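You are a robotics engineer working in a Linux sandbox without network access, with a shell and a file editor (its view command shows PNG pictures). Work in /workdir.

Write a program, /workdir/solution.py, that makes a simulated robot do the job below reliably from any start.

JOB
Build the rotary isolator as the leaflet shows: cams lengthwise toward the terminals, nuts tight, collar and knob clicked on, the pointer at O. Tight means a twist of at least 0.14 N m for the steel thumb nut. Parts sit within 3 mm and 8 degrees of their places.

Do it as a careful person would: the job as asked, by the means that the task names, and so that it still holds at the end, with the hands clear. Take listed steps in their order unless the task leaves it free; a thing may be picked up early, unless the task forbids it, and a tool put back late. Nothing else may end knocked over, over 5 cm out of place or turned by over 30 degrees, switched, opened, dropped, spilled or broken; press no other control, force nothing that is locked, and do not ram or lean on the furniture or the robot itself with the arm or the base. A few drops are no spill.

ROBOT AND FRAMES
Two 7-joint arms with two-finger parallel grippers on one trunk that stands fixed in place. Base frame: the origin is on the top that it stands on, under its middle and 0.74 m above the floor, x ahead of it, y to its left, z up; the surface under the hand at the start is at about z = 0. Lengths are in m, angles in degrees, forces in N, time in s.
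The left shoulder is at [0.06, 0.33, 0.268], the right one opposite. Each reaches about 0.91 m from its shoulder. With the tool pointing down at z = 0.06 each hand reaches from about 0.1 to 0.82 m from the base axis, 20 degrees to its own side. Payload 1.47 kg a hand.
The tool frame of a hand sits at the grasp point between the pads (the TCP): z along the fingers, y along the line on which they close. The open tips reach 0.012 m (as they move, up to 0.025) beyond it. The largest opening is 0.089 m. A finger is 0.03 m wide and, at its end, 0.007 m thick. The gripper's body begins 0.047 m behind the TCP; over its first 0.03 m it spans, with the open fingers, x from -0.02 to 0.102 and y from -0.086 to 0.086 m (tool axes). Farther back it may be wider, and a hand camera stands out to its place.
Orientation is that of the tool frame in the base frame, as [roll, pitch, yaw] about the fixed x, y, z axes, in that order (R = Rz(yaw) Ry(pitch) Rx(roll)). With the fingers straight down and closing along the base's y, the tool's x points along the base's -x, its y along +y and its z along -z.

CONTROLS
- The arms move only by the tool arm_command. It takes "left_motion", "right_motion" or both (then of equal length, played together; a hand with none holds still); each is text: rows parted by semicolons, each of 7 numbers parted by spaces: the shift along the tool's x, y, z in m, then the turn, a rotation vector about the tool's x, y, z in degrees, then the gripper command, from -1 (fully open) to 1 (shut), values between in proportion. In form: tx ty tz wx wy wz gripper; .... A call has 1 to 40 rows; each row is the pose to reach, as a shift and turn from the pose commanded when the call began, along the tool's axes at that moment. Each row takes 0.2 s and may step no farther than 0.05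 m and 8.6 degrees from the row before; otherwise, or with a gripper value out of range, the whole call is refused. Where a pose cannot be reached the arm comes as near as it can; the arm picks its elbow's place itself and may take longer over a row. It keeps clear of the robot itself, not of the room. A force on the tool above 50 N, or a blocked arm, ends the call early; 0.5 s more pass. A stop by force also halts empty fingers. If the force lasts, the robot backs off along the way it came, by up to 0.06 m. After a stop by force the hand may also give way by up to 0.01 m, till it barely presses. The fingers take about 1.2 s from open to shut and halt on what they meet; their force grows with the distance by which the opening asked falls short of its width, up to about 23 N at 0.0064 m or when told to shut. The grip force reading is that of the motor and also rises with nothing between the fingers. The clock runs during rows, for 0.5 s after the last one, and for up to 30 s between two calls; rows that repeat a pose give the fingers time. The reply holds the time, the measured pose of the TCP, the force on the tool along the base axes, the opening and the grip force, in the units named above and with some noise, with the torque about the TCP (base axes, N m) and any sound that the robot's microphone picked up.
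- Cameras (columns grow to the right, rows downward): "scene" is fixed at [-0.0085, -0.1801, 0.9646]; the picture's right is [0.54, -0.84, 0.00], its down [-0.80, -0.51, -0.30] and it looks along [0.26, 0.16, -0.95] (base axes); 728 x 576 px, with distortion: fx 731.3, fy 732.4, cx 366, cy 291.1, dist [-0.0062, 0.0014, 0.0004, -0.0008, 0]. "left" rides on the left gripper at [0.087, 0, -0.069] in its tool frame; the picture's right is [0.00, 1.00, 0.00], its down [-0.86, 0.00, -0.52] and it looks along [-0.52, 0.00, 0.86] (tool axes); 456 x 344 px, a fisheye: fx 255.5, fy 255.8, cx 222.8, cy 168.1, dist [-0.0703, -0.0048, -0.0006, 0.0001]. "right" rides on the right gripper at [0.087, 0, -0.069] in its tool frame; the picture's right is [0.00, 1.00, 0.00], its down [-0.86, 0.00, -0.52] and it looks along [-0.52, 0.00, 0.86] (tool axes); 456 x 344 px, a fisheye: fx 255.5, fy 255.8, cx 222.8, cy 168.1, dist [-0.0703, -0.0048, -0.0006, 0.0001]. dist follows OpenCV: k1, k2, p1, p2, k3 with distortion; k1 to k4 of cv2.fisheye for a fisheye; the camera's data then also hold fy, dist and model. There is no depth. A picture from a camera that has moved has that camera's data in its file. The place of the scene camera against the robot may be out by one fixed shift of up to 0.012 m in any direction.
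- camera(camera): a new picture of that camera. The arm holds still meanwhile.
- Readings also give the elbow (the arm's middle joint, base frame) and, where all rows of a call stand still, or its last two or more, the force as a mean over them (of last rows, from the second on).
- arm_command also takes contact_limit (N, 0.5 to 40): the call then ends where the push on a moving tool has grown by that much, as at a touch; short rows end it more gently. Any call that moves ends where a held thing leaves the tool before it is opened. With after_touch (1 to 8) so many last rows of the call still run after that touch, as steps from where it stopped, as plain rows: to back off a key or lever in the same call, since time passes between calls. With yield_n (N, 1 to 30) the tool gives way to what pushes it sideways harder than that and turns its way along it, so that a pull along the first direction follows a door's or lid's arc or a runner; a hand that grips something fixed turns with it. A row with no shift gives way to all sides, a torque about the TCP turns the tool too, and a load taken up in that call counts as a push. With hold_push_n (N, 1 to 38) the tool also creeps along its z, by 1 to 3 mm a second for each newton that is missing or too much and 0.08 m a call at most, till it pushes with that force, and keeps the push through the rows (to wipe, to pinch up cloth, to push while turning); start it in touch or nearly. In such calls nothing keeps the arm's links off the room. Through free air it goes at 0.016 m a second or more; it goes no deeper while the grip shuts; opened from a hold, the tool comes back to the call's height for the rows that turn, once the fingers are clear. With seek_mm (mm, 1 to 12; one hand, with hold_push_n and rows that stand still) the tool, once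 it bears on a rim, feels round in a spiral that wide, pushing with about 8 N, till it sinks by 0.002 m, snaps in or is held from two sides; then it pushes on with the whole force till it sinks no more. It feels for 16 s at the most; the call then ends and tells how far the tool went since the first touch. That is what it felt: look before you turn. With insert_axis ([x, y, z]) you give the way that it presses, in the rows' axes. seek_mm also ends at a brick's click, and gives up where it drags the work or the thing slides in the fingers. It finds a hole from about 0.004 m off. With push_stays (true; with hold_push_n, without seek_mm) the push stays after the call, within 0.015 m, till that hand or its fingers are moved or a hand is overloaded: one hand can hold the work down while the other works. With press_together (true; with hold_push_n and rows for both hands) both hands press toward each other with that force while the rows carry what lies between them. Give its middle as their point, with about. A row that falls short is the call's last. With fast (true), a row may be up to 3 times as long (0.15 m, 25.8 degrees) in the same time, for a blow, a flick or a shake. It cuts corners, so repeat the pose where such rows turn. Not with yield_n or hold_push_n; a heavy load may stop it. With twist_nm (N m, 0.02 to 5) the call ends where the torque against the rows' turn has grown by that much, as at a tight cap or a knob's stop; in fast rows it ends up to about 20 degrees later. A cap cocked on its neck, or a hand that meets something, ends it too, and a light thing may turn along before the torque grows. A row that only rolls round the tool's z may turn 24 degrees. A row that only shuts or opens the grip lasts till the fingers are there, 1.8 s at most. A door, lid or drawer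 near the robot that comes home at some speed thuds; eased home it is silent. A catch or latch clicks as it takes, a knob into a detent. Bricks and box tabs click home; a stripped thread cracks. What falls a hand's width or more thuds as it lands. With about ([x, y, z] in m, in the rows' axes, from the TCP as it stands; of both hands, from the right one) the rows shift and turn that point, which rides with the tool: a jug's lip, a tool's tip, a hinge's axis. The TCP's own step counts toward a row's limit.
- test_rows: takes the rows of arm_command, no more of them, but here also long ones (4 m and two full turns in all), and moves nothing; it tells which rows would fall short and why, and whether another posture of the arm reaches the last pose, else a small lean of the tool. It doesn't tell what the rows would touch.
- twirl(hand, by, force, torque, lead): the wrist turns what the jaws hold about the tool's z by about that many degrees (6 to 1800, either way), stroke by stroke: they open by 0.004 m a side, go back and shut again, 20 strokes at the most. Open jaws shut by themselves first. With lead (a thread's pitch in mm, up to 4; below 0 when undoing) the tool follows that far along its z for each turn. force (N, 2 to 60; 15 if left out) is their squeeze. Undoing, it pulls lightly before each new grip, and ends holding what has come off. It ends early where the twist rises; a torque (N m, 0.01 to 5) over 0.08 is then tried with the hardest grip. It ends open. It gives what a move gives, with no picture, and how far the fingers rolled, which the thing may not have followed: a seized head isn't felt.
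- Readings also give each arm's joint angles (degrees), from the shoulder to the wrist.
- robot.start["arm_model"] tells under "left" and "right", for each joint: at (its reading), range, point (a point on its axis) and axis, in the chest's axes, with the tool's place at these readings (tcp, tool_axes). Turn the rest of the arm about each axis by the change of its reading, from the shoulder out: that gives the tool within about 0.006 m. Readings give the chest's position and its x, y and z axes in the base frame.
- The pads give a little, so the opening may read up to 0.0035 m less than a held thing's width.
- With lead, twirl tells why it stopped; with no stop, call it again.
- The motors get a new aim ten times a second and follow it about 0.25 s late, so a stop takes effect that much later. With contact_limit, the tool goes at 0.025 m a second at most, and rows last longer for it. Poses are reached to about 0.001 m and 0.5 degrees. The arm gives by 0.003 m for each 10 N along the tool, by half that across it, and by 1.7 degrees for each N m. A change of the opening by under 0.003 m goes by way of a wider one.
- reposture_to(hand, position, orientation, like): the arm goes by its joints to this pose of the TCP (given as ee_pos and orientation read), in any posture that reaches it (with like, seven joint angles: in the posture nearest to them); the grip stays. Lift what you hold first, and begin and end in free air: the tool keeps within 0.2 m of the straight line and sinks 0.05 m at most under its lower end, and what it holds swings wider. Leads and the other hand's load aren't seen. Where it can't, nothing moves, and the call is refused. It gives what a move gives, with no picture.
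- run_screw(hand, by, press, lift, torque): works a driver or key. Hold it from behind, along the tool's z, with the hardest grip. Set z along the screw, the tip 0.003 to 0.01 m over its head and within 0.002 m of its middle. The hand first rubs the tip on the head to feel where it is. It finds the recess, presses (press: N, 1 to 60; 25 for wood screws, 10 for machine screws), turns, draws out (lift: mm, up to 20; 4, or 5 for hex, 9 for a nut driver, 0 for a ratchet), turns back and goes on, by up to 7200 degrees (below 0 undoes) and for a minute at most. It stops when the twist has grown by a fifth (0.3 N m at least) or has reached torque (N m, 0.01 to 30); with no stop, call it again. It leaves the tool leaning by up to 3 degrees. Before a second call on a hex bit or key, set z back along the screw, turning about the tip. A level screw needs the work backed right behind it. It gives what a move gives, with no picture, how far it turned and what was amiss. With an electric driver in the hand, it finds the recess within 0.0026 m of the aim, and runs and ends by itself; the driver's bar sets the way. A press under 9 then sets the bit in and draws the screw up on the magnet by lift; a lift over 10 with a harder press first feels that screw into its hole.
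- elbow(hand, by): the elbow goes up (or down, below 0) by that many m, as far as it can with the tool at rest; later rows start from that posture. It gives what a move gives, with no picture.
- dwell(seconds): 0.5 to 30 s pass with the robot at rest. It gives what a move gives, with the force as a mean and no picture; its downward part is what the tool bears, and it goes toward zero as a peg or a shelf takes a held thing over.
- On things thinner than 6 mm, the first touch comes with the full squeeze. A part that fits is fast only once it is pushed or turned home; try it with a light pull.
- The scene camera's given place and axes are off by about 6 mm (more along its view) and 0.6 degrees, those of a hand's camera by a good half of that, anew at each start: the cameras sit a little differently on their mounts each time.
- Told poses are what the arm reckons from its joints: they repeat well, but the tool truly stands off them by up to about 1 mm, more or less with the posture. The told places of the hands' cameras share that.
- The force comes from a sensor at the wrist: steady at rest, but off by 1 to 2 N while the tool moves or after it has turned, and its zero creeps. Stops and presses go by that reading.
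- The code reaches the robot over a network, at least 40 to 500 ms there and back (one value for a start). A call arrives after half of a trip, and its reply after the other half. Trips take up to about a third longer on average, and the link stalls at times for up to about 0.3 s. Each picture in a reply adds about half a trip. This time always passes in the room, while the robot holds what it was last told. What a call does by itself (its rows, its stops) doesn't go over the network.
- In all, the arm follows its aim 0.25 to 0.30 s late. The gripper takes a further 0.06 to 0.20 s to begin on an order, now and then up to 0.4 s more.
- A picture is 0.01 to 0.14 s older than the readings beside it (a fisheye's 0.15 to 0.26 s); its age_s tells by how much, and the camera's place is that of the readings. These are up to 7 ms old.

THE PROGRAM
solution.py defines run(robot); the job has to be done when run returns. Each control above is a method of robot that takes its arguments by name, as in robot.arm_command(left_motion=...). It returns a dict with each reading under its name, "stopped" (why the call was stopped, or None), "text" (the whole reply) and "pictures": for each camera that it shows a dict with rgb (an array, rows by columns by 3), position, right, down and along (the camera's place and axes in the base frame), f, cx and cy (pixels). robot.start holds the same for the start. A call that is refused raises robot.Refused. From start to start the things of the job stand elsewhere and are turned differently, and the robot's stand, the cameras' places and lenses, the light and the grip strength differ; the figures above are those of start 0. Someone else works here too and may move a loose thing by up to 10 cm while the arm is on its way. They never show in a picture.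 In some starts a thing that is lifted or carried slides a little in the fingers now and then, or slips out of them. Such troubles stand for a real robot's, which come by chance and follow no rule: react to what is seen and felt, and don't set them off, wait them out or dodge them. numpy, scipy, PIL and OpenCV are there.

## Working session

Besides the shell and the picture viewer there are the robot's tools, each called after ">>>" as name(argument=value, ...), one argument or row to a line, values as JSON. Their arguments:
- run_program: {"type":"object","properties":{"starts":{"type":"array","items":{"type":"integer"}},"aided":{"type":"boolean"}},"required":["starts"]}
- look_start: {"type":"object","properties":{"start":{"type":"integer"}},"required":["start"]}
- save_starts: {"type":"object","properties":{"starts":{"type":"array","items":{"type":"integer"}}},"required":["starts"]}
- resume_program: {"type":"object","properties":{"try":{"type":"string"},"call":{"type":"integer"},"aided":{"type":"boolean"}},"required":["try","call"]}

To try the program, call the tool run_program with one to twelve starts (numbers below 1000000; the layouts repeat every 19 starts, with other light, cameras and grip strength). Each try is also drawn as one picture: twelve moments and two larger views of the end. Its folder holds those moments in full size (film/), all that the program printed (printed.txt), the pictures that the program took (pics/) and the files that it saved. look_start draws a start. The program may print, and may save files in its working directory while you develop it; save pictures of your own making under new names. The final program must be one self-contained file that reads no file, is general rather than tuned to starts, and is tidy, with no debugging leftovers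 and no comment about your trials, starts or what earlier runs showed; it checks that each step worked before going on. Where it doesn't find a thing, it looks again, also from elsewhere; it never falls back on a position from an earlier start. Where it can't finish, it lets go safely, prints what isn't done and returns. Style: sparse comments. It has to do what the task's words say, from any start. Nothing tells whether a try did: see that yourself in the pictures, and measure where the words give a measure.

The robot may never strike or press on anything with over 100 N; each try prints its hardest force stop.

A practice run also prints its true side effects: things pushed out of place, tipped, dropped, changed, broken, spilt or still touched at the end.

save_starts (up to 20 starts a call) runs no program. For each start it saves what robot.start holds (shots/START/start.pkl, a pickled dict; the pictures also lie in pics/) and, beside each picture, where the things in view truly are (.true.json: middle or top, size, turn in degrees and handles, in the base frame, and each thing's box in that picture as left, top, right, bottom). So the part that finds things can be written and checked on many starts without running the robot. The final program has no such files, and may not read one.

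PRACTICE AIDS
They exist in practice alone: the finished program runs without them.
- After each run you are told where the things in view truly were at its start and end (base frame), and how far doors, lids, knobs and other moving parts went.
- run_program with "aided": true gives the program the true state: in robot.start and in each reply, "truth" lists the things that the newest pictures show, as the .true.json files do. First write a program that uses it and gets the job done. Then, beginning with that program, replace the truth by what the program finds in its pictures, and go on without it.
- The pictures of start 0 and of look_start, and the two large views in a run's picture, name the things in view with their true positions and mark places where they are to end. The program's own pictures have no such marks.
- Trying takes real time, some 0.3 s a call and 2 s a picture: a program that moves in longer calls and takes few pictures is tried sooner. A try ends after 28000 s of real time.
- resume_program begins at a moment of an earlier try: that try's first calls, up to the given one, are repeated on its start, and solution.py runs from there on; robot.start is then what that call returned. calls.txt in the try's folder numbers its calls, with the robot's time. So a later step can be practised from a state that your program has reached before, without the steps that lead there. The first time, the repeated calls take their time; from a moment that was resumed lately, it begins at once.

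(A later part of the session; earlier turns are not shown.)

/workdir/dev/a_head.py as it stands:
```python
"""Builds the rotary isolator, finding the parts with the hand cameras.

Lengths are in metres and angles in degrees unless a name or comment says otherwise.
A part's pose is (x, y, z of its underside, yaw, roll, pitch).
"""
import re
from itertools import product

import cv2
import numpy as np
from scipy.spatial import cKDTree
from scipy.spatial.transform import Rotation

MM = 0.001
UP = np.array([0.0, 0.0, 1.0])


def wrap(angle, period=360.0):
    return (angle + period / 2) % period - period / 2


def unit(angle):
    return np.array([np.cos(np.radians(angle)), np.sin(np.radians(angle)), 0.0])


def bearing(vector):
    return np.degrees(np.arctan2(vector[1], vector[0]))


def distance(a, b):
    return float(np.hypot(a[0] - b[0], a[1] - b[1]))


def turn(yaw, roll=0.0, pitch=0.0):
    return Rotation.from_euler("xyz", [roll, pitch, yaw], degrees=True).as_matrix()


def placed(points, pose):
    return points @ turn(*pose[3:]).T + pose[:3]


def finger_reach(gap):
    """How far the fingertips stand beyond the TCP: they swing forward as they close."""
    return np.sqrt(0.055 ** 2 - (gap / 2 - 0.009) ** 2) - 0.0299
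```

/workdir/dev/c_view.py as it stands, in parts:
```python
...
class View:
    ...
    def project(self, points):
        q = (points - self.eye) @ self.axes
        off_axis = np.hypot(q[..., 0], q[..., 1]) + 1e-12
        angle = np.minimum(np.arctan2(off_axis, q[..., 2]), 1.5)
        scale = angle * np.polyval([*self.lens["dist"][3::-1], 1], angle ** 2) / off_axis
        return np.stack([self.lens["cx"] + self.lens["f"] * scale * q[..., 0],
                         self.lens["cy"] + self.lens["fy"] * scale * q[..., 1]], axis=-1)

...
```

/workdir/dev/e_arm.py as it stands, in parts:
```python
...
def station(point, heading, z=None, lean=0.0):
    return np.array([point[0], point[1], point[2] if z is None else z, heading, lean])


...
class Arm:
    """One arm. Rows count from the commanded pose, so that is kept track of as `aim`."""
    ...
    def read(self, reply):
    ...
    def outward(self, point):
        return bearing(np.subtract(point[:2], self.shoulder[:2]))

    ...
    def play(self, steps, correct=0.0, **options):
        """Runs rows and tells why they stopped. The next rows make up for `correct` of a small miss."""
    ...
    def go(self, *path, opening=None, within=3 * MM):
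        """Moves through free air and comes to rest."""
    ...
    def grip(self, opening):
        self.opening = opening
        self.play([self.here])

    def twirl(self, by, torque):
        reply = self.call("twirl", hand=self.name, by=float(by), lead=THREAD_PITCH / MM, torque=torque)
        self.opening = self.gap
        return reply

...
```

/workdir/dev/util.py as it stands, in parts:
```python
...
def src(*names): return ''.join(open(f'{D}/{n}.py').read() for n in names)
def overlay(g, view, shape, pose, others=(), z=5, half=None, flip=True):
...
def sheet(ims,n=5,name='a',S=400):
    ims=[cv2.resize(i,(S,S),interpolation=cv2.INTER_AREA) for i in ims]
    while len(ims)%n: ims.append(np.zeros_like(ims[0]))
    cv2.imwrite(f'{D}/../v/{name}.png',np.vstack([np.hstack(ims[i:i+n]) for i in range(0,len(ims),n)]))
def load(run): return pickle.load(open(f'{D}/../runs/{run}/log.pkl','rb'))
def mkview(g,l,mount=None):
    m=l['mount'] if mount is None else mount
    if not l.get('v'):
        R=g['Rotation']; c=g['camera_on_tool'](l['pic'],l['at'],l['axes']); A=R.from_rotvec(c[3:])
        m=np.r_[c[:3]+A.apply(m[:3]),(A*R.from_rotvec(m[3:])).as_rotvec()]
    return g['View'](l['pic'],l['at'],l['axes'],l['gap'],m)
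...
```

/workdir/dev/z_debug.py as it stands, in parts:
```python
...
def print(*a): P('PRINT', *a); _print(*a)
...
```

>>> resume_program(
  try="019_start9",
  call=341,
)

```text
start 9: the program ran to its end; ended at 855 s after 42 calls; force stops 0; side effects: none; picture: runs/023_start9/film.png
truly, at the start (base frame, m): square spindle middle [0.365, -0.045, 0.046], turned -90.0 degrees; brown contact wafer middle [0.418, 0.265, 0.007], turned -35.0 degrees; white cam middle [0.193, -0.05, 0.007], turned 65.0 degrees; black contact wafer middle [0.073, 0.199, 0.007], turned -58.0 degrees; white cam middle [0.102, -0.041, 0.007], turned 34.0 degrees; grey contact wafer middle [0.255, 0.263, 0.007], turned -55.0 degrees; white cam middle [0.102, -0.171, 0.007], turned 132.0 degrees; top plate middle [0.136, 0.065, 0.004], turned 86.0 degrees; brass bush middle [0.35, 0.059, 0.008], turned 167.0 degrees; steel thumb nut middle [0.281, -0.066, 0.007], turned -56.0 degrees; steel thumb nut middle [0.228, -0.227, 0.007], turned -49.0 degrees; orange collar middle [0.363, -0.158, 0.011], turned -112.0 degrees; red pointer knob middle [0.375, -0.263, 0.016], turned -3.0 degrees; leaflet middle [0.536, -0.014, 0.133], turned -88.0 degrees; detent hub middle [0.275, 0.07, 0.012], turned to 0.0 degrees (shut 0.0, open 90.0); red lead middle [0.292, -0.33, 0.003]
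truly, at the end (base frame, m): square spindle middle [0.275, 0.07, 0.05], turned -90.0 degrees; brown contact wafer middle [0.275, 0.07, 0.027], turned 90.0 degrees; black contact wafer middle [0.275, 0.07, 0.041], turned -90.0 degrees; grey contact wafer middle [0.275, 0.07, 0.055], turned -90.0 degrees; top plate middle [0.275, 0.07, 0.066], turned 90.0 degrees; brass bush middle [0.274, 0.07, 0.07], turned 69.0 degrees; steel thumb nut middle [0.275, 0.108, 0.077], turned -32.0 degrees; steel thumb nut middle [0.275, 0.032, 0.077], turned -19.0 degrees; orange collar middle [0.363, -0.158, 0.011], turned -112.0 degrees; leaflet middle [0.536, -0.014, 0.133], turned -88.0 degrees; red plug middle [0.173, -0.306, 0.006], turned -90.0 degrees; red lead middle [0.292, -0.33, 0.003]
truly, parts that move: detent hub turns from 0 (shut) to 90 (open) degrees: 0 at the start, 0 to 0 on the way, 0 at the end
] gap 0.0221 28.1 J7 165.0 
   shut t779 [274.9 108.2 101. ] [-179.8, 0.2, -166.2] F [-0.1, -0.7, 0.3] T [-0.01, -0.05, 0.0] gap 0.0216 28.2 J7 -83.7 
stroke t783 [274.8 108.3 100.4] [179.9, 0.1, -66.1] F [-0.3, 1.5, -1.7] T [-0.17, -0.05, -0.02] gap 0.0216 28.1 J7 165.3 
   shut t790 [275.2 108.3 100.6] [-179.8, 0.2, -166.3] F [0.4, 0.0, 0.3] T [0.0, 0.05, 0.01] gap 0.0221 28.0 J7 -83.7 
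stroke t794 [274.7 108.6  99.7] [180.0, 0.1, -66.5] F [-2.3, 3.4, -1.7] T [-0.17, 0.12, 0.01] gap 0.0221 27.6 J7 166.1 
   shut t800 [275.3 108.1 100. ] [179.9, 0.0, -166.3] F [0.0, 0.1, -0.3] T [-0.07, -0.04, -0.01] gap 0.0221 28.2 J7 -83.7 
stroke t805 [274.7 108.4  99.4] [-180.0, -0.1, -66.3] F [-0.5, 1.8, -1.6] T [-0.17, 0.03, -0.01] gap 0.0221 28.5 J7 166.5 
   shut t812 [275.2 108.2  99.5] [-180.0, 0.0, -166.2] F [0.1, -0.8, 0.8] T [0.06, -0.05, 0.01] gap 0.0221 27.9 J7 -83.7 
stroke t815 [274.6 108.7  98.8] [180.0, -0.1, -66.3] F [-0.8, 1.6, -1.8] T [-0.16, 0.01, -0.02] gap 0.0216 27.6 J7 166.7 
   shut t822 [274.9 108.3  98.9] [179.8, -0.1, -166.3] F [0.2, 0.3, 0.0] T [-0.06, 0.02, -0.01] gap 0.0221 27.8 J7 -83.6 
stroke t826 [274.7 108.4  98. ] [179.9, 0.1, -66.2] F [-0.2, 1.1, -1.9] T [-0.1, -0.07, -0.02] gap 0.0221 27.5 J7 166.8 
   shut t833 [275.4 108.   97.7] [179.9, -0.1, -166.4] F [-0.4, 1.2, -0.1] T [0.06, -0.03, -0.02] gap 0.0216 27.9 J7 -83.5 
stroke t836 [274.6 108.   97.3] [-180.0, 0.4, 15.0] F [-0.5, 1.2, -2.2] T [-0.24, -0.09, -0.09] gap 0.0216 28.5 J7 90.4 stopped in row 10 (right hand): the torque grew by the amoun
open t837 [274.6 108.1  97.2] [-180.0, 0.4, 15.6] F [-0.4, 1.1, -2.0] T [-0.15, -0.06, 0.0] gap 0.0285 0.1 J7 89.9 
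shut t841 [274.8 108.   97.4] [179.9, 0.2, 100.3] F [-0.3, 0.5, -1.4] T [-0.1, -0.05, -0.01] gap 0.0221 27.5 J7 8.4 
  roll t844 [274.9 108.2  97.4] [-179.9, -0.1, 80.5] F [-0.3, 1.1, -1.2] T [-0.17, -0.01, 0.01] gap 0.0221 27.9 J7 27.4 
  roll t846 [274.9 108.3  97.4] [-179.9, 0.0, 60.6] F [-0.2, 0.8, -1.7] T [-0.14, -0.02, 0.1] gap 0.0216 27.2 J7 46.8 
  roll t849 [275.1 108.3  97.3] [-179.9, 0.0, 40.6] F [-0.4, 1.8, -2.1] T [-0.21, -0.18, 0.04] gap 0.0216 28.4 J7 66.1 
  roll t851 [275.  108.1  97.2] [-179.9, 0.1, 20.7] F [-0.1, 1.8, -1.9] T [-0.17, -0.09, 0.09] gap 0.0221 27.9 J7 85.3 
  roll t854 [274.6 108.   97.1] [-179.9, 0.1, 0.7] F [-1.2, 1.2, -1.3] T [-0.12, -0.1, 0.08] gap 0.0221 27.8 J7 104.6 
open t855 [274.6 108.   97. ] [-179.9, 0.1, 0.6] F [-0.4, 1.2, -1.8] T [-0.18, -0.05, -0.01] gap 0.0288 0.0 J7 104.6
```

```bash
cd /workdir; cat > dev/n2.py <<'EOF'
np.set_printoptions(suppress=True, precision=2, linewidth=200)
def run(robot):
    r = robot.start
    arm = Arm.__new__(Arm); arm.robot = robot; arm.name = 'right'; arm.side = -1; arm.shoulder = np.array([.06, -.33, .268]); arm.read(r); arm.opening = 0
    def roll(c, h0, h1, z0, z1, step=22, **k):
        n = int(abs(h1 - h0) / step) + 1
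        st = [station(c, h, z) for h, z in zip(np.linspace(h0, h1, n + 1)[1:], np.linspace(z0, z1, n + 1)[1:])]
        return arm.play(st, **k)
    def nut(): return [t.get('yaw') for t in robot.camera(camera='right')['truth'] if 'nut' in t['name'] and t['centre'][2] > 0.05]
    c = np.array([.325, -.0183, 0]); out = arm.outward(c)
    arm.opening = 0.029
    for z, step in ((0.099, 4), (0.099, 4), (0.099, 12), (0.099, 22), (0.103, 4), (0.103, 12), (0.097, 4), (0.097, 12), (0.101, 2)):
        res = []
        for tq in (0.14, 0.16, 0.18, 0.2, 0.22):
            arm.go(station(c, 110, z), opening=0.029); arm.grip(0)
            st = roll(c, 110, 45, z, z, step, twist_nm=tq)
            res.append('%.2f:%s@%.0f(%.2f)' % (tq, 'STOP' if st else '-', 110 - arm.heading, arm.reply['right_torque'][2]))
            arm.grip(0.029)
            if not st: break
        arm.go(station(c, 90, 0.125)); arm.go(station(c, 90, 0.125), opening=0.06)
        print(z, step, *res, nut())
    arm.go(station(c, 90, 0.099), opening=0.029)
    for tq in (0.15, 0.16, 0.17, 0.18, 0.19):
        r = arm.twirl(60, tq); print('twirl', tq, r['fingers rolled'], r['strokes'], bool(r['stopped']), arm.at * 1000)
        arm.go(station(c, 90, 0.099), opening=0.029)
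    arm.go(station(c, 90, 0.125)); arm.go(station(c, 90, 0.125), opening=0.06); print(nut())
EOF
cat dev/a_head.py dev/b_shapes.py dev/c_view.py dev/e_arm.py dev/n2.py > solution.py
```

```text
(no output)
```

>>> resume_program(
  try="019_start12",
  call=273,
  aided=true,
)

```text
start 12: the program ran to its end; ended at 943 s after 197 calls; force stops 0; side effects: none; picture: runs/024_start12/film.png
truly, at the start (base frame, m): square spindle middle [0.415, -0.095, 0.046], turned -90.0 degrees; brown contact wafer middle [0.197, 0.057, 0.007], turned 153.0 degrees; white cam middle [0.132, -0.041, 0.007], turned -128.0 degrees; black contact wafer middle [0.172, 0.237, 0.007], turned -71.0 degrees; white cam middle [0.217, -0.129, 0.007], turned 18.0 degrees; grey contact wafer middle [0.426, 0.247, 0.007], turned 86.0 degrees; white cam middle [0.249, -0.267, 0.007], turned 40.0 degrees; top plate middle [0.447, 0.031, 0.004], turned -64.0 degrees; brass bush middle [0.48, -0.274, 0.008], turned -176.0 degrees; steel thumb nut middle [0.294, -0.21, 0.007], turned -5.0 degrees; steel thumb nut middle [0.323, -0.307, 0.007], turned 143.0 degrees; orange collar middle [0.425, -0.179, 0.011], turned -61.0 degrees; red pointer knob middle [0.417, -0.295, 0.016], turned 102.0 degrees; detent hub middle [0.325, 0.02, 0.012], turned to 0.0 degrees (shut 0.0, open 90.0); leaflet middle [0.615, -0.007, 0.133], turned -89.0 degrees; red lead middle [0.342, -0.38, 0.003]
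truly, at the end (base frame, m): square spindle middle [0.325, 0.02, 0.05], turned -90.0 degrees; brown contact wafer middle [0.325, 0.02, 0.027], turned 90.0 degrees; black contact wafer middle [0.325, 0.02, 0.041], turned -90.0 degrees; grey contact wafer middle [0.325, 0.02, 0.055], turned 90.0 degrees; top plate middle [0.325, 0.02, 0.066], turned -90.0 degrees; brass bush middle [0.325, 0.02, 0.07], turned -100.0 degrees; steel thumb nut middle [0.294, -0.21, 0.007], turned -5.0 degrees; steel thumb nut middle [0.325, -0.018, 0.077], turned -31.0 degrees; orange collar middle [0.425, -0.179, 0.011], turned -61.0 degrees; red pointer knob middle [0.417, -0.295, 0.016], turned 102.0 degrees; leaflet middle [0.615, -0.007, 0.133], turned -89.0 degrees; red plug middle [0.223, -0.356, 0.006], turned -90.0 degrees; red lead middle [0.342, -0.38, 0.003]; red scrap tray middle [0.14, 0.68, 0.015], turned -90.0 degrees; red plug middle [0.223, -0.404, 0.006], turned -90.0 degrees
truly, parts that move: detent hub turns from 0 (shut) to 90 (open) degrees: 0 at the start, 0 to 0 on the way, 0 at the end
0.099 4 0.14:-@65(0.07) [-10.0]
0.099 4 0.14:STOP@10(-0.07) 0.16:STOP@12(-0.10) 0.18:STOP@17(0.03) 0.20:STOP@19(-0.06) 0.22:-@65(0.11) [-19.0]
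0.099 12 0.14:STOP@2(-0.09) 0.16:STOP@21(-0.07) 0.18:STOP@19(-0.08) 0.20:STOP@47(-0.09) 0.22:-@65(0.08) [-20.0]
0.099 22 0.14:STOP@21(-0.10) 0.16:STOP@21(-0.09) 0.18:STOP@45(-0.05) 0.20:-@65(0.09) [-21.0]
0.103 4 0.14:STOP@1(-0.11) 0.16:STOP@19(-0.12) 0.18:STOP@23(-0.08) 0.20:STOP@48(-0.05) 0.22:-@65(0.07) [-24.0]
0.103 12 0.14:STOP@4(-0.08) 0.16:STOP@23(-0.09) 0.18:STOP@22(-0.08) 0.20:STOP@26(-0.05) 0.22:-@65(0.06) [-24.0]
0.097 4 0.14:STOP@3(-0.06) 0.16:STOP@25(-0.08) 0.18:STOP@8(-0.10) 0.20:STOP@50(-0.04) 0.22:STOP@52(-0.04) [-27.0]
0.097 12 0.14:STOP@8(-0.09) 0.16:STOP@8(-0.08) 0.18:STOP@27(-0.08) 0.20:STOP@29(-0.07) 0.22:-@65(0.05) [-27.0]
0.101 2 0.14:STOP@28(-0.03) 0.16:STOP@8(-0.11) 0.18:STOP@29(-0.06) 0.20:-@65(0.09) [-30.0]
twirl 0.15 1.0 2 True [325.  -18.7  98.6]
twirl 0.16 1.0 2 True [325.1 -18.4  99.4]
twirl 0.17 31.0 2 True [325.  -18.5  98.8]
twirl 0.18 22.0 2 True [325.  -18.1  98.5]
twirl 0.19 22.0 2 True [325.1 -18.   98.9]
[-31.0]
```

```bash
cd /workdir/runs; python3 - <<'EOF'
import pickle,glob,numpy as np
for d in sorted(glob.glob('019_*')):
    S=[pickle.loads(s) for s in pickle.load(open(d+'/snaps.pkl','rb'))]
    print(d, 'R J3', [int(s['replies']['right']['right_joint angles'][2]) for s in S], 'J1', [int(s['replies']['right']['right_joint angles'][0]) for s in S][-5:], '\n            L J3', [int(s['replies']['left']['left_joint angles'][2]) for s in S])
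EOF
cd ../dev; cat > t14.py <<'EOF'
from util import *
g={}; exec(src('a_head','b_shapes','c_view','d_parts','d_find'),g)
ims=[]
for run in ('019_start11','019_start9','019_start0'):
    L=[l for l in load(run) if l['step']==12 and l['tag'] in('memorise','watch')]
    for l in L:
        v=mkview(g,l); ims.append(overlay(g,v,g['KNOB'],l['hold'],half=70))
        if l['tag']=='watch':
            print(run,[round(g['fit'](g['KNOB'],[v],l['hold']-[0,0,b/1000,0,0,0],(0,0,.002,0,0,0),(2.5,1.5))[1],2) for b in (0,2.5,5,7.5,10,12.5,-2.5)])
sheet(ims,3)
EOF
python3 t14.py
```

```text
019_start0 R J3 [21, 23, 25, 0, 92, -1, 88, 0, 0, 0, 25, 15, 12] J1 [-21, -21, 23, 40, 40] 
            L J3 [0, 0, 0, 61, 0, 69, 0, 45, 8, 7, 0, 0, 0]
019_start10 R J3 [35, 30, -77, 0, -64, 0, 75, 0, 66, 0, 25, 21, 27] J1 [-18, -21, 18, 30, 20] 
            L J3 [0, 0, 0, 49, -1, 57, 2, 50, 0, 51, 1, 1, 1]
019_start11 R J3 [-2, 7, 22, 0, 48, -1, 114, 0, 0, 0, 25, 1, 0] J1 [-21, -21, 33, 60, 59] 
            L J3 [0, 0, 0, 33, -2, -69, 0, 42, 38, 115, 0, 0, 0]
019_start12 R J3 [21, 23, 25, 0, -90, 0, 88, 0, 0, 56] J1 [-21, -41, -22, -22, -4] 
            L J3 [0, 0, 0, 71, 0, -17, 0, 38, 43, -2]
019_start13 R J3 [18, 22, 31, 0, -44, 0, 0, 0, 0, 0, 30, 12, 18] J1 [-21, -21, 29, 52, 43] 
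            L J3 [0, 0, 0, 41, -2, -66, -55, -67, -67, -67, 0, 0, 0]
019_start15 R J3 [69, 58, 33, 0, 0, 0, 34, 45, 0, 43, 26, 50, 22] J1 [-21, 17, 31, 12, 38] 
            L J3 [0, 0, 0, 55, 71, -74, 0, 0, 62, 0, 0, 0, 0]
019_start5 R J3 [54, 41, 31, 0, 48, 0, 55, 114, 0, 0, 26, 27, 11] J1 [-21, -21, 12, 19, 32] 
            L J3 [0, 0, 0, 54, 3, 18, 0, 0, 109, 112, 0, 0, 0]
019_start9 R J3 [19, 22, -86, 0, 86, 0, 91, 0, 0, 0, -83, -95, -100] J1 [-21, -21, 147, 171, 164] 
            L J3 [0, 0, 0, 47, 0, -69, 0, 35, 36, 38, 0, 0, 0]
019_start11 [0.37, 0.28, 0.29, 0.29, 0.43, 0.42, 0.27]
019_start9 [0.45, 0.46, 0.33, 0.26, 0.32, 0.33, 0.33]
019_start0 [0.47, 0.28, 0.35, 0.46, 0.56, 0.56, 0.36]
```

View /workdir/v/a.png

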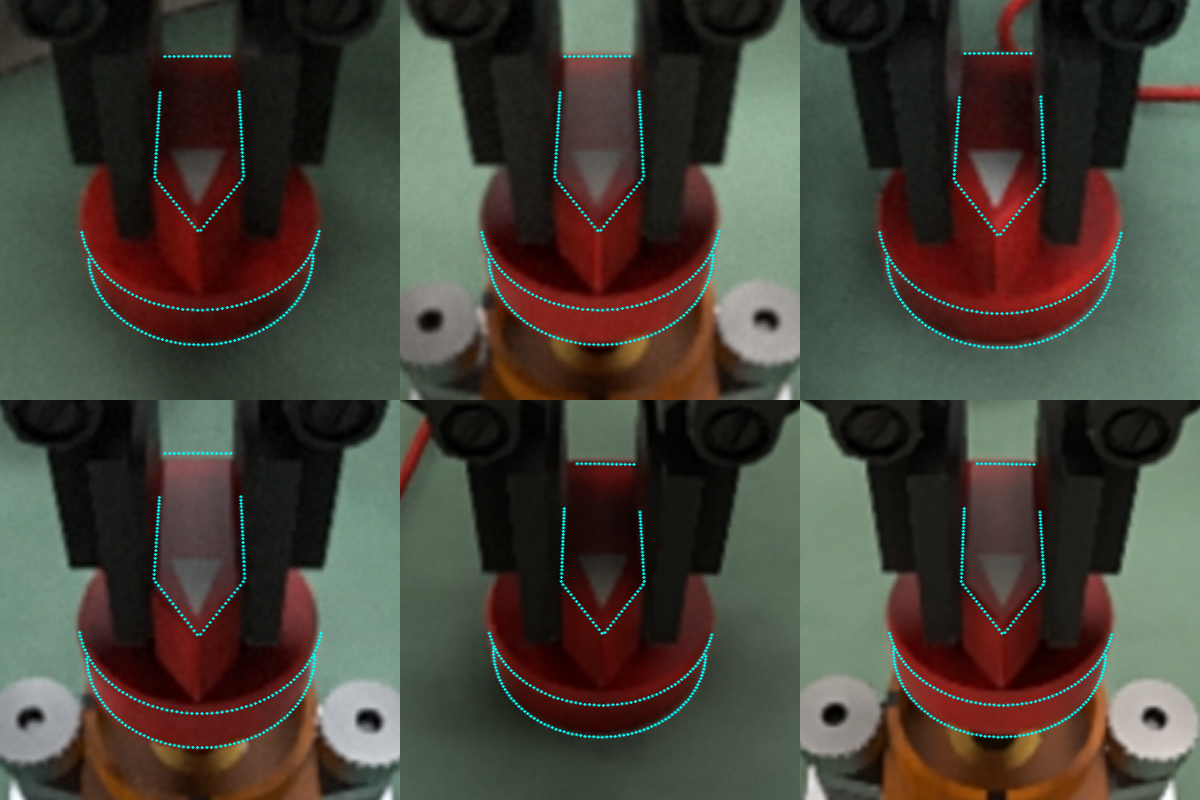

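```bash
cd /workdir/runs; for d in 018_* 019_*; do f=$d/out.txt; [ -f $f ] || f=$d/printed.txt; grep -B3 -A4 "left the tool" $f | grep -E "take |left the tool|AFTER|plan|truth" | cut -c1-230 | sed "s/^/$d /"; done | head -70
```

```text
018_start1 [379 568] plan nut right (0, 0, 0, 22) lean 0 [ 360.9 -159.2   30.1] [15.  0.] room 18 
018_start1 [387 578] take nut [ 359.5 -159.4    0. ] [-0.1  0.   0. ] gap 0.022 offset [-0.2 -0.1 29.3] truth [ 360. -160.] z[0.0, 0.014] yaw 144.0 tilt 0
018_start1 [388 581] arm_c {} at [ 360.2 -158.5  145.1] part z 115.8 F [0.0, 0.2, -0.1] gap 0.0 | stopped in row 5 (right hand): the held thing left the tool; the commanded pose is now the measured one | 
018_start1 [390 582] plan nut right (0, 0, 0, 22) lean 0 [ 429.  -312.5   30.1] [15.  0.] room 13 
018_start1 [398 591] take nut [ 427.4 -313.3   -0. ] [-0.  0.  0.] gap 0.0216 offset [-0.2  0.1 30.3] truth [ 428. -314.] z[0.0, 0.014] yaw 104.0 tilt 0
018_start2 [218 392] plan top plate left (0, 0, 0, 54) lean 0 [188.1 126.4  24.1] [281.4   0. ] room 28 
018_start2 [226 404] take top plate [188.6 126.2   0. ] [-258.9    0.     0. ] gap 0.0539 offset [-0.1  0.  24.4] truth [188. 127.] z[0.0, 0.008] yaw 101.0 tilt 0
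018_start2 [228 407] arm_c {} at [321.2 117.  146. ] part z 121.6 F [0.1, 0.1, 0.1] gap 0.0115 | stopped in row 6 (left hand): the held thing left the tool; the commanded pose is now the measured one | 
018_start2 [428 1044] plan collar left (0, 0, 0, 56) lean 0 [200.1 113.8  24.7] [-56.8   0. ] room 18 
018_start2 [436 1056] take collar [200.  113.5   0. ] [-57.3   0.    0. ] gap 0.0561 offset [-0.4 -0.  24.8] truth [199. 115.] z[0.0, 0.021] yaw -57.0 tilt 0
018_start2 [437 1058] arm_c {} at [200.  114.  144.8] part z 120.0 F [0.0, -0.1, -0.1] gap 0.0 | stopped in row 5 (left hand): the held thing left the tool; the commanded pose is now the measured one | 
018_start2 [442 1062] plan collar left (0, 0, 0, 56) lean 0 [202.7 113.5  24.7] [304.1   0. ] room 15 
018_start4 [406 1005] GRAB FAILED knob z 145 [215.5 -25.9   0. ] [153.3   0.    0. ] truth [210. -67.] z[0.0, 0.031] yaw 169.0 tilt 0
018_start4 [407 1005] plan knob right (0, -2, 90, 13) lean 0 [211.2 -63.6  40. ] [440.3   0. ] room 21 
018_start4 [415 1016] take knob [210.8 -65.7  -0. ] [-190.1    0.     0. ] gap 0.0131 offset [-1.7  0.2 39.8] truth [210. -67.] z[0.0, 0.031] yaw 170.0 tilt 0
018_start4 [417 1020] arm_c {} at [273.6 -39.6 151.6] part z 111.8 F [0.1, 0.3, -0.1] gap 0.0 | stopped in row 9 (right hand): the held thing left the tool; the commanded pose is now the measured one | heard: thud
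018_start4 [422 1024] plan knob right (0, -2, 90, 13) lean 0 [237.3 -50.8  40. ] [466.5   0. ] room 0 
018_start7 [234 345] plan cam right (0, 0, 90, 18.5) lean 0 [199.8  -9.8  30.1] [426.2   0. ] room 31 
018_start7 [242 353] take cam [199.9 -10.    0. ] [156.2   0.    0. ] gap 0.0185 offset [-0.3  0.1 29.6] truth [200. -10.] z[0.0, 0.014] yaw 156.0 tilt 0
018_start7 [244 357] arm_c {} at [298.4  57.1 145. ] part z 115.4 F [-0.2, -0.1, -0.1] gap 0.0 | stopped in row 9 (right hand): the held thing left the tool; the commanded pose is now the measured one | heard: thud
019_start12 [277 596] arm_c {} at [324.5 -18.4 112.1]  F [0.4, 0.3, 0.0] gap 0.0 | stopped in row 2 (right hand): the held thing left the tool; the commanded pose is now the measured one | 
019_start9 [352 1149] plan collar right (0, 0, 0, 56) lean 0 [ 363.8 -156.9   24.7] [428.2   0. ] room 21 
019_start9 [361 1162] fit memorise d [ 0.3 -0.4  0.5] [-0.2 -0.1  0.3] score 0.78 expected [ 363.4 -158.2   -0. ] [-111.6    0.     0. ]truth [ 364. -158.] z[0.0, 0.021] yaw -112.0 tilt 0
019_start9 [361 1162] take collar [ 363.4 -158.2   -0. ] [-111.6    0.     0. ] gap 0.056 offset [-0.   0.1 24.7] truth [ 364. -158.] z[0.0, 0.021] yaw -112.0 tilt 0
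019_start9 [362 1164] arm_c {} at [ 363.3 -158.   144.8] part z 120.1 F [-0.1, -0.2, 0.0] gap 0.0 | stopped in row 5 (right hand): the held thing left the tool; the commanded pose is now the measured one | 
019_start9 [365 1167] AFTER DROP truth [ 364. -162.] z[0.0, 0.021] yaw -163.0 tilt 0
019_start9 [366 1167] plan collar right (0, 0, 90, 52) lean 0 [ 363.6 -161.    25.4] [468.   0.] room 22 FETCH
```

```bash
cd /workdir/dev; sed -n '/step 7/,/step 8/p' ../runs/018_start2/out.txt | cut -c1-200 | head -40; cat > t15.py <<'EOF'
from util import *
g={}; exec(src('a_head','b_shapes','c_view','d_parts','d_find'),g)
L=[l for l in load('018_start2') if l['step']==7]
print([(l['tag'],l['n']) for l in L])
ims=[]
for l in L:
    T=[t for t in l['truth'] if t['name']=='top plate']
    if not T or l['tag'] not in ('grab','is_seated'): continue
    t=T[0]; print(l['tag'],l['n'],t['centre'],t.get('yaw'),t.get('tilt'))
    v=mkview(g,l); uv=v.project(np.array([t['centre']]))[0]
    half=int(0.06*255/np.linalg.norm(v.eye-t['centre'])); S=600; z=S/2/half
    M=np.array([[-z,0,S/2+z*uv[0]],[0,-z,S/2+z*uv[1]]])
    ims.append(cv2.warpAffine(np.ascontiguousarray(l['pic']['rgb'][...,::-1]),M,(S,S),flags=cv2.INTER_CUBIC))
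sheet(ims[:6],3,S=600)
EOF
python3 t15.py
```

```text
[217 392] ======== step 7 top plate
[218 392] plan top plate left (0, 0, 0, 54) lean 0 [188.1 126.4  24.1] [281.4   0. ] room 28 
[226 404] take top plate [188.6 126.2   0. ] [-258.9    0.     0. ] gap 0.0539 offset [-0.1  0.  24.4] truth [188. 127.] z[0.0, 0.008] yaw 101.0 tilt 0
[228 407] arm_c {} at [321.2 117.  146. ] part z 121.6 F [0.1, 0.1, 0.1] gap 0.0115 | stopped in row 6 (left hand): the held thing left the tool; the commanded pose is now the measured one | 
[228 407] HALTED ('the left hand was stopped on its way',)
[229 408] PRINT Trying again: the top plate slipped out of the fingers.
[229 408] SEARCH left (0.36, 0.06, 0.22, 180, 10)
[232 412] SEARCH left (0.22, 0.16, 0.22, 0, 0)
[238 427] plan top plate right (0, -31, 90, 54) lean 6 [260.8 144.4  25.5] [147.8   6. ] room 3 FETCH
[246 441] take top plate [235.6 161.   -0. ] [57.7  0.   0. ] gap 0.0539 offset [31.7 -0.  22.4] truth [236. 161.] z[0.0, 0.008] yaw 58.0 tilt 180
[250 451] arm_c {'contact_limit': 3.0} at [189.5 -22.   25.5] part z 3.1 F [-0.3, -0.1, -0.2] gap 0.0539 | stopped in row 12 (right hand): TOUCH; line | 
[250 451] release top plate [200.7   5.    0. ] [-22.5   0.2  -0.1] F [-0.3 -0.1 -0.2]
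[255 460] plan top plate left (0, 0, 0, 54) lean 0 [200.7   5.   24.1] [-22.5   0. ] room 50 
[260 467] GRAB FAILED top plate z 43 [200.7   5.    0. ] [-22.5   0.   -0. ] truth [248. -26.] z[0.0, 0.008] yaw -22.0 tilt 180
[261 469] SEARCH left (0.21, 0.0, 0.24, -90, 5)
[266 479] plan top plate right (0, 0, 0, 54) lean 0 [248.  -27.7  24.1] [337.4   0. ] room 41 
[274 492] take top plate [248.  -24.8  -0. ] [-202.6    0.     0. ] gap 0.0539 offset [-0.3  0.  24.1] truth [249. -25.] z[0.0, 0.008] yaw -23.0 tilt 180
[277 498] fit check_hold d [ 0.3 -0.3 -0.2] [-0.3 -0.3  0.3] score 0.74 expected [324.8 120.5 121.9] [-90.2   0.    0.2]truth [325. 120.] z[0.121, 0.13] yaw 90.0 tilt 180
[279 503] release top plate [324.2 120.8  62.6] [-89.7  -0.2  -0.2] F [ 0.1  0.2 -0.3]
[282 506] fit is_seated d [0.7 0.4 0. ] [0.1 0.  0. ] score 0.74 expected [324.1 120.8  62. ] [270.1   0.    0. ]truth [325. 121.] z[0.062, 0.07] yaw 90.0 tilt 180
[282 506] ======== step 8 bush
[('grab', 220), ('grab', 223), ('view_from', 232), ('view_from', 235), ('grab', 240), ('grab', 243), ('grab', 257), ('grab', 260), ('view_from', 264), ('grab', 268), ('grab', 271), ('check_hold', 277), ('is_seated', 282)]
grab 220 [0.188, 0.127, 0.004] 101.0 0
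grab 223 [0.188, 0.127, 0.004] 101.0 0
grab 240 [0.236, 0.161, 0.004] 58.0 180
grab 243 [0.236, 0.161, 0.004] 58.0 180
grab 257 [0.201, 0.005, 0.004] -22.0 180
grab 260 [0.248, -0.026, 0.004] -22.0 180
grab 268 [0.248, -0.026, 0.004] -22.0 180
grab 271 [0.248, -0.026, 0.004] -22.0 180
is_seated 282 [0.325, 0.121, 0.066] 90.0 180
```

View /workdir/v/a.png

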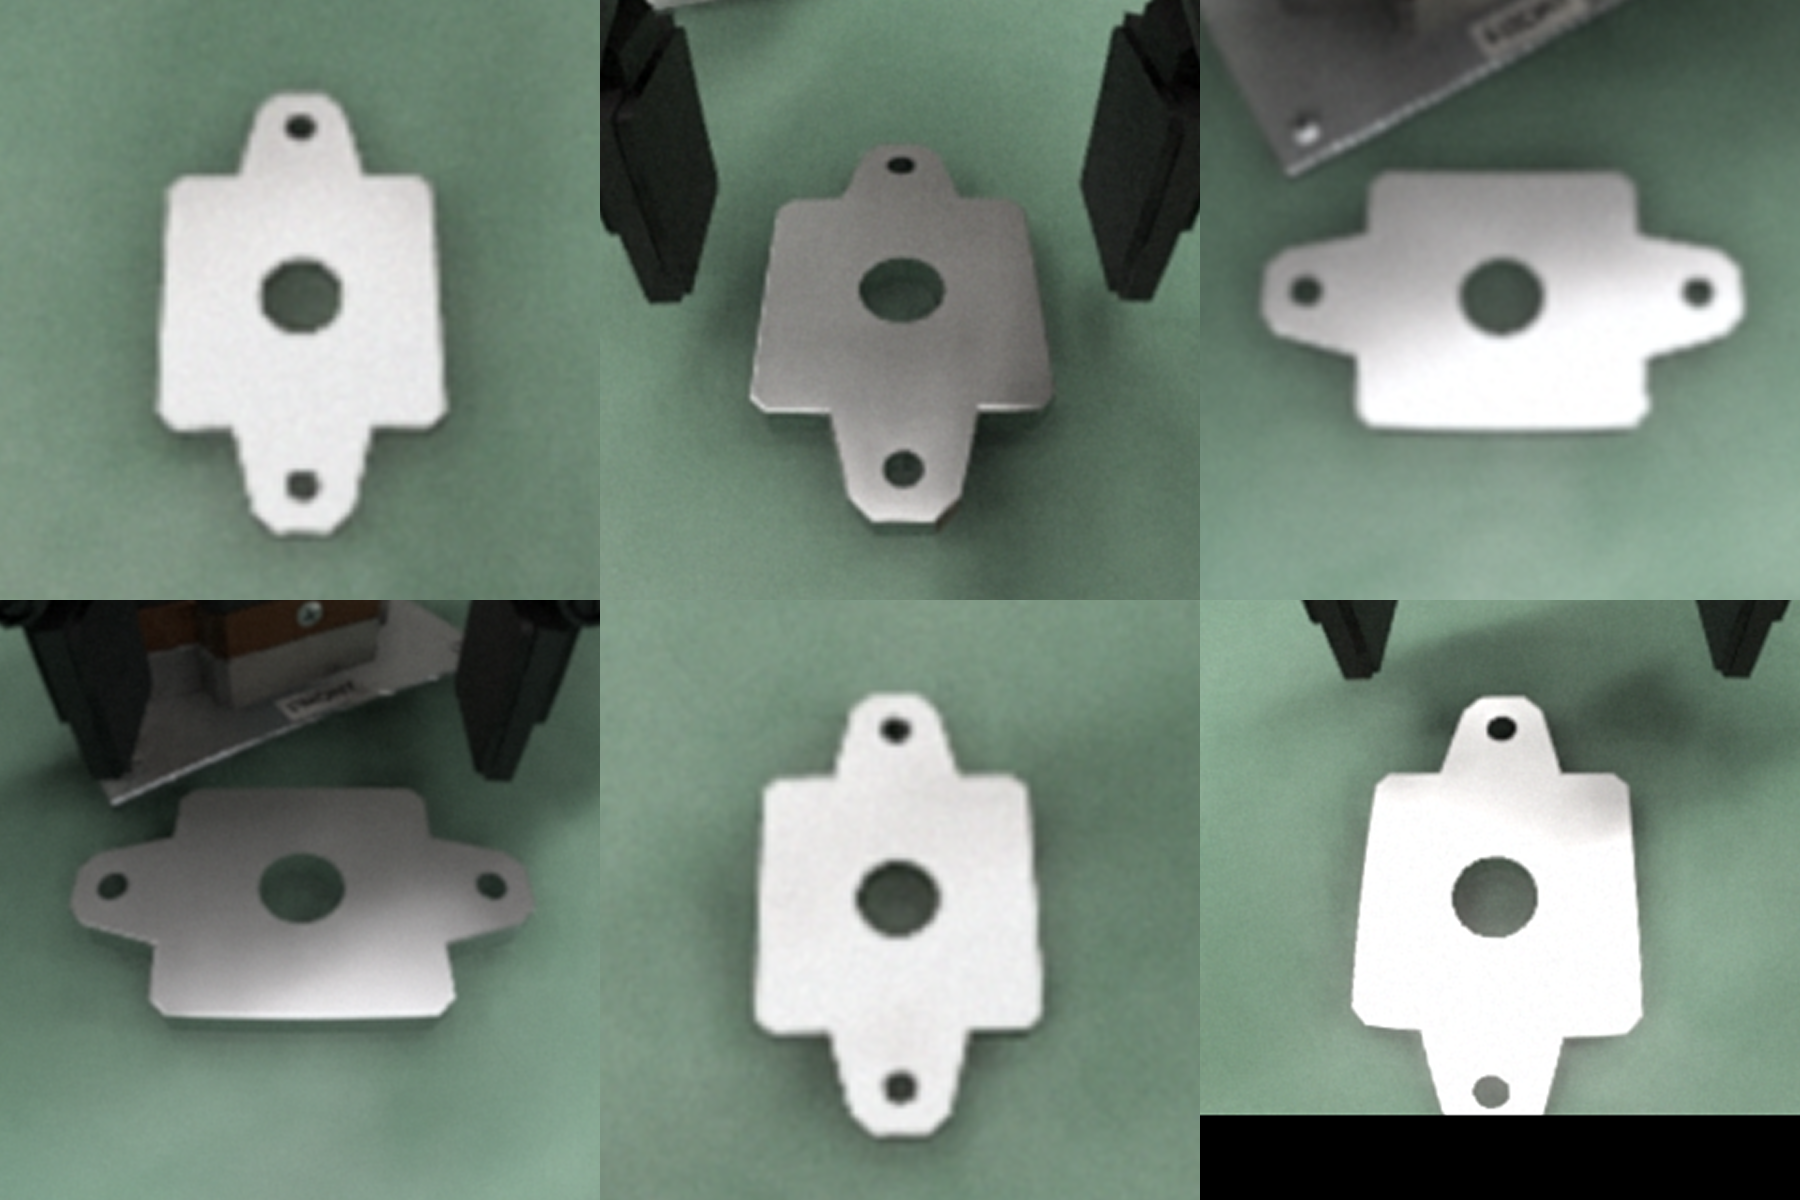

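```bash
cd /workdir/runs; sed -n '/step 8/,$p' 018_start2/out.txt | cut -c1-250 | head -90
```

```text
[282 506] ======== step 8 bush
[288 513] plan bush left (0, 0, 0, 22) lean 0 [99.6 32.  33.6] [255.   0.] room 58 
[296 526] take bush [99.4 31.1 -0. ] [-360.    0.    0.] gap 0.022 offset [-0.2 -0.1 32.8] truth [99. 32.] z[0.0, 0.015] yaw 171.0 tilt 0
[299 531] fit check_hold d [ 1.4  0.9 -0.3] [ 0.  -0.6  0. ] score 0.72 expected [323.9 117.6 111.3] [14.6  0.1 -0.1]truth [325. 119.] z[0.111, 0.126] yaw -175.0 tilt 0
[301 537] arm_c {'contact_limit': 6.0} at [325.8 118.5 102.8] part z 70.0 F [0.0, 0.1, -0.1] gap 0.022 | stopped in row 16 (left hand): TOUCH; line | 
[303 540] arm_c {'contact_limit': 8.0} at [325.7 118.9 102. ] part z 69.2 F [-0.4, 0.4, 0.3] gap 0.022 | stopped in row 7 (left hand): TOUCH; line | 
[305 544] arm_c {'contact_limit': 8.0} at [325.7 117.3 102.8] part z 70.0 F [0.1, -0.1, 0.7] gap 0.022 | stopped in row 7 (left hand): TOUCH; line | 
[307 548] release bush [325.7 120.1  63.2] [14.7  0.1 -0. ] F [-1.1  0.2  2.7]
[310 552] fit is_seated d [0.8 0.3 1.5] [0. 0. 0.] score 0.80 expected [325.1 119.   62. ] [14.7  0.   0. ]truth [326. 121.] z[0.063, 0.078] yaw -176.0 tilt 0
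[310 552] ======== step 9 nut
[311 552] plan nut left (0, 0, 0, 22) lean 0 [351.5  16.4  30.1] [270.   0.] room 11 
[319 563] take nut [352.3  15.2  -0. ] [-359.8    0.     0. ] gap 0.0217 offset [-0.9 -0.  29.7] truth [352.  16.] z[0.0, 0.014] yaw 64.0 tilt 0
[322 566] fit check_hold d [1.6 1.1 0.4] [ 0.  -0.4 -0.6] score 0.60 expected [323.3  79.5 115.5] [-0.2  0.3 -0. ]truth [324.  82.] z[0.115, 0.13] yaw 64.0 tilt 0
[324 570] arm_c {'contact_limit': 3.75} at [324.7  80.1 105.3] part z 75.6 F [0.1, 0.2, 0.1] gap 0.0217 | stopped in row 4 (left hand): TOUCH; line | 
[325 631] twirl {'by': 1800.0, 'torque': 0.16} at [324.8  82.  102.5]  F [0.1, 0.1, -0.1] gap 0.0329 | - | fingers rolled: 1000.0 / strokes: 7
[326 701] twirl {'by': 1260.0, 'torque': 0.16} at [325.5  81.8 100.5]  F [0.3, 0.3, -0.1] gap 0.0329 | - | fingers rolled: 1080.0 / strokes: 7
[327 725] twirl {'by': 540.0, 'torque': 0.16} at [325.1  81.6  99.6]  F [0.3, -0.1, -0.1] gap 0.0329 | TORQUE | fingers rolled: 85.0 / strokes: 3
[328 738] twirl {'by': 60.0, 'torque': 0.21} at [324.7  81.5  99.5]  F [0.5, -0.1, 0.1] gap 0.0329 | TORQUE | fingers rolled: 15.0 / strokes: 2
[331 741] fit is_seated d [ 0.  -0.   0.4] [0. 0. 0.] score 0.71 expected [324.9  81.   70. ] [-0.3  0.   0. ]truth [325.  82.] z[0.07, 0.084] yaw 28.0 tilt 0
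[331 741] ======== step 10 nut
[334 746] plan nut right (0, 0, 0, 22) lean 0 [ 313.2 -185.7   30.1] [30.  0.] room 40 
[342 758] take nut [ 313.3 -185.6   -0. ] [0.1 0.  0. ] gap 0.022 offset [-0.3  0.2 29.8] truth [ 314. -186.] z[0.0, 0.014] yaw -121.0 tilt 0
[345 763] fit check_hold d [ 0.4 -0.9 -0.2] [ 0.   0.  -1.2] score 0.68 expected [325.7 158.3 114.6] [59.8 -0.5 -0.1]truth [326. 158.] z[0.114, 0.129] yaw -62.0 tilt 1
[347 767] arm_c {'contact_limit': 3.75} at [324.2 158.9 106. ] part z 76.2 F [0.0, -0.5, 0.1] gap 0.022 | stopped in row 4 (right hand): TOUCH; line | 
[348 829] twirl {'by': 1800.0, 'torque': 0.16} at [324.3 158.6 102.8]  F [0.0, -0.2, -0.3] gap 0.0329 | - | fingers rolled: 1080.0 / strokes: 7
[349 907] twirl {'by': 1332.183, 'torque': 0.16} at [324.5 158.2  99.1]  F [-0.5, 1.2, 1.1] gap 0.0329 | TORQUE | fingers rolled: 1040.0 / strokes: 8
[350 920] twirl {'by': 60.0, 'torque': 0.21} at [324.7 157.2  98.6]  F [-0.2, -0.6, 0.7] gap 0.0335 | TORQUE | fingers rolled: 17.0 / strokes: 2
[353 923] fit is_seated d [-0.3 -0.  -0.3] [0. 0. 0.] score 0.78 expected [324.  158.8  70. ] [420.1   0.    0. ]truth [325. 158.] z[0.07, 0.084] yaw -77.0 tilt 0
[353 923] ======== step 11 collar
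[354 923] plan collar right (0, 0, 0, 56) lean 0 [410.7 -66.2  24.7] [391.9   0. ] room 3 
[362 937] take collar [410. -64.   0.] [-148.4    0.     0. ] gap 0.0561 offset [ 0.   0.  24.4] truth [411. -65.] z[0.0, 0.021] yaw -148.0 tilt 0
[365 942] fit check_hold d [0.3 0.6 0.1] [0.3 0.1 1.3] score 0.30 expected [324.  120.4 120.5] [-90.    0.1  -0.1]truth [325. 120.] z[0.118, 0.139] yaw -90.0 tilt 0
[365 942] PRINT Trying again: the collar slid in the fingers.
[369 950] arm_c {'contact_limit': 3.0} at [199.8  50.8  27.3] part z 2.9 F [-0.2, 0.6, 0.6] gap 0.0561 | stopped in row 12 (right hand): TOUCH; line | 
[369 950] release collar [199.9  51.    2.9] [-110.    0.    0.] F [-0.2  0.6  0.6]
[374 960] plan collar left (0, 0, 0, 56) lean 0 [199.9  51.   24.7] [-110.    0.] room 32 
[382 973] take collar [200.7  48.9  -0. ] [-110.9    0.     0. ] gap 0.0561 offset [ 0.5 -0.  24.4] truth [201.  50.] z[0.0, 0.021] yaw -111.0 tilt 0
[385 977] fit check_hold d [1.4 1.5 0. ] [0.2 0.  0.3] score 0.65 expected [324.  118.4 120.5] [-90.5   0.1  -0. ]truth [325. 121.] z[0.12, 0.141] yaw -90.0 tilt 0
[385 977] PRINT Trying again: the collar slid in the fingers.
[389 986] arm_c {'contact_limit': 3.0} at [199.7 115.   24.5] part z 0.1 F [0.4, 0.1, -0.1] gap 0.0561 | stopped in row 12 (left hand): TOUCH; line | 
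[389 986] release collar [200.  114.5   0.1] [-56.9  -0.1  -0.2] F [ 0.4  0.1 -0.1]
[392 989] plan collar left (0, 0, 0, 56) lean 0 [200.  114.5  24.7] [-56.9   0. ] room 18 
[400 1001] take collar [199.5 114.3   0. ] [-56.4   0.    0. ] gap 0.0561 offset [-0.9 -0.1 25.3] truth [199. 115.] z[0.0, 0.021] yaw -56.0 tilt 0
[403 1005] fit check_hold d [ 1.3  1.9 -0.2] [0.5 0.1 0.6] score 0.61 expected [324.  117.7 120.1] [-90.1   0.2   0. ]truth [325. 120.] z[0.12, 0.141] yaw -90.0 tilt 0
[403 1005] PRINT Trying again: the collar slid in the fingers.
[407 1014] arm_c {'contact_limit': 3.0} at [200.7 114.1  25.3] part z -0.0 F [0.0, -0.1, 0.7] gap 0.0561 | stopped in row 12 (left hand): TOUCH; line | 
[407 1014] release collar [200.2 114.8  -0. ] [-56.7   0.   -0.2] F [ 0.  -0.1  0.7]
[410 1017] plan collar left (0, 0, 0, 56) lean 0 [200.2 114.8  24.7] [-56.7   0. ] room 17 
[418 1028] take collar [200.1 114.4   0. ] [-57.2   0.    0. ] gap 0.0561 offset [-0.3  0.2 24.7] truth [199. 116.] z[0.0, 0.021] yaw -57.0 tilt 0
[421 1032] fit check_hold d [ 0.3  2.7 -1.6] [ 2.9 -2.  -0.3] score 0.47 expected [323.8 117.9 120.5] [-90.5  -0.4   0.1]truth [325. 120.] z[0.12, 0.142] yaw -90.0 tilt 0
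[421 1032] PRINT Trying again: the collar slid in the fingers.
[425 1041] arm_c {'contact_limit': 3.0} at [200.4 113.7  24.7] part z 0.0 F [-0.5, 0.4, 2.4] gap 0.0561 | stopped in row 12 (left hand): TOUCH; line | 
[425 1041] release collar [200.1 113.8   0. ] [-56.8  -0.4   0. ] F [-0.5  0.4  2.4]
[428 1044] plan collar left (0, 0, 0, 56) lean 0 [200.1 113.8  24.7] [-56.8   0. ] room 18 
[436 1056] take collar [200.  113.5   0. ] [-57.3   0.    0. ] gap 0.0561 offset [-0.4 -0.  24.8] truth [199. 115.] z[0.0, 0.021] yaw -57.0 tilt 0
[437 1058] arm_c {} at [200.  114.  144.8] part z 120.0 F [0.0, -0.1, -0.1] gap 0.0 | stopped in row 5 (left hand): the held thing left the tool; the commanded pose is now the measured one | 
[437 1058] HALTED ('the left hand was stopped on its way',)
[438 1059] PRINT Trying again: the collar slipped out of the fingers.
[438 1059] SEARCH left (0.19, 0.1, 0.21, -125, 10)
[442 1062] plan collar left (0, 0, 0, 56) lean 0 [202.7 113.5  24.7] [304.1   0. ] room 15 
[450 1076] take collar [203.6 113.9  -0. ] [-55.9   0.    0. ] gap 0.0561 offset [-0.2 -0.  24.1] truth [203. 115.] z[0.0, 0.021] yaw -56.0 tilt 0
[453 1081] fit check_hold d [1.5 1.2 0.2] [ 0.1 -0.1  0.2] score 0.64 expected [324.3 118.  120.9] [-90.4  -0.1   0.5]truth [326. 120.] z[0.12, 0.142] yaw -90.0 tilt 0
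[458 1091] arm_c {'contact_limit': 8.0} at [325.7 118.5  94.2] part z 70.1 F [-0.1, 0.1, 0.4] gap 0.0561 | stopped in row 4 (left hand): TOUCH; line | 
[459 1093] arm_c {'contact_limit': 16.0} at [325.9 118.5  94.2] part z 70.1 F [-0.5, 0.3, 0.9] gap 0.0561 | stopped in row 8 (left hand): TOUCH; line | 
[460 1096] arm_c {'contact_limit': 24.0} at [325.9 118.5  94.2] part z 70.1 F [0.2, -0.1, 0.6] gap 0.0561 | stopped in row 10 (left hand): TOUCH; line | 
[461 1099] PRINT Trying again: the collar did not click on.
[465 1108] arm_c {'contact_limit': 3.0} at [200.1 114.7  24.3] part z 0.2 F [0.0, -0.1, 0.8] gap 0.0561 | stopped in row 11 (left hand): TOUCH; line | 
[465 1108] release collar [200.1 114.8   0.2] [-56.8   0.1  -0.1] F [ 0.  -0.1  0.8]
[468 1111] plan collar left (0, 0, 0, 56) lean 0 [200.1 114.8  24.7] [-56.8   0. ] room 18 
[476 1122] take collar [200.1 114.6  -0. ] [-57.   0.   0.] gap 0.0561 offset [-0.2 -0.  24.6] truth [199. 116.] z[0.0, 0.021] yaw -57.0 tilt 0
[479 1126] fit check_hold d [1.4 1.7 0.2] [0.3 0.1 0.3] score 0.64 expected [324.6 118.1 120.4] [-90.2  -0.    0.1]truth [326. 121.] z[0.12, 0.141] yaw -90.0 tilt 0
[479 1126] PRINT Trying again: the collar slid in the fingers.
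[483 1135] arm_c {'contact_limit': 3.0} at [199.5 114.7  24.6] part z -0.0 F [-0.1, -0.3, 0.5] gap 0.0561 | stopped in row 12 (left hand): TOUCH; line | 
[483 1135] release collar [199.5 114.8  -0. ] [-56.7   0.2  -0.2] F [-0.1 -0.3  0.5]
[486 1138] plan collar left (0, 0, 0, 56) lean 0 [199.5 114.8  24.7] [-56.7   0. ] room 18 
[494 1149] take collar [198.9 114.4   0. ] [-56.2   0.    0. ] gap 0.0561 offset [-0.3 -0.  24.8] truth [198. 116.] z[0.0, 0.021] yaw -56.0 tilt 0
[497 1154] fit check_hold d [ 0.6  1.6 -0.9] [ 2.  -1.5 -1.2] score 0.45 expected [323.7 118.1 120. ] [-90.2  -0.1   0. ]truth [325. 121.] z[0.12, 0.141] yaw -90.0 tilt 0
[500 1161] arm_c {'contact_limit': 8.0} at [325.7 118.5  94.3] part z 69.5 F [-0.3, 0.0, 0.4] gap 0.0561 | stopped in row 6 (left hand): TOUCH; line | 
[501 1164] arm_c {'contact_limit': 16.0} at [325.7 118.8  94.3] part z 69.5 F [-0.7, 0.6, 1.0] gap 0.0561 | stopped in row 8 (left hand): TOUCH; line | 
[502 1166] arm_c {'contact_limit': 24.0} at [325.8 118.5  94.3] part z 69.5 F [0.0, 0.1, 0.4] gap 0.0561 | stopped in row 10 (left hand): TOUCH; line | 
[503 1170] PRINT Trying again: the collar did not click on.
[503 1170] PRINT Stopped: the collar could not be fitted. Not done: collar, knob.
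[507 1178] arm_c {'contact_limit': 3.0} at [200.2 115.1  24.6] part z -0.2 F [-0.4, 0.3, 0.8] gap 0.0561 | stopped in row 11 (left hand): TOUCH; line | 
[507 1178] release collar [200.1 115.4  -0.2] [-57.1   0.2  -0.1] F [-0.4  0.3  0.8]
[511 1186] end; real 1817 s, 100 pictures
```

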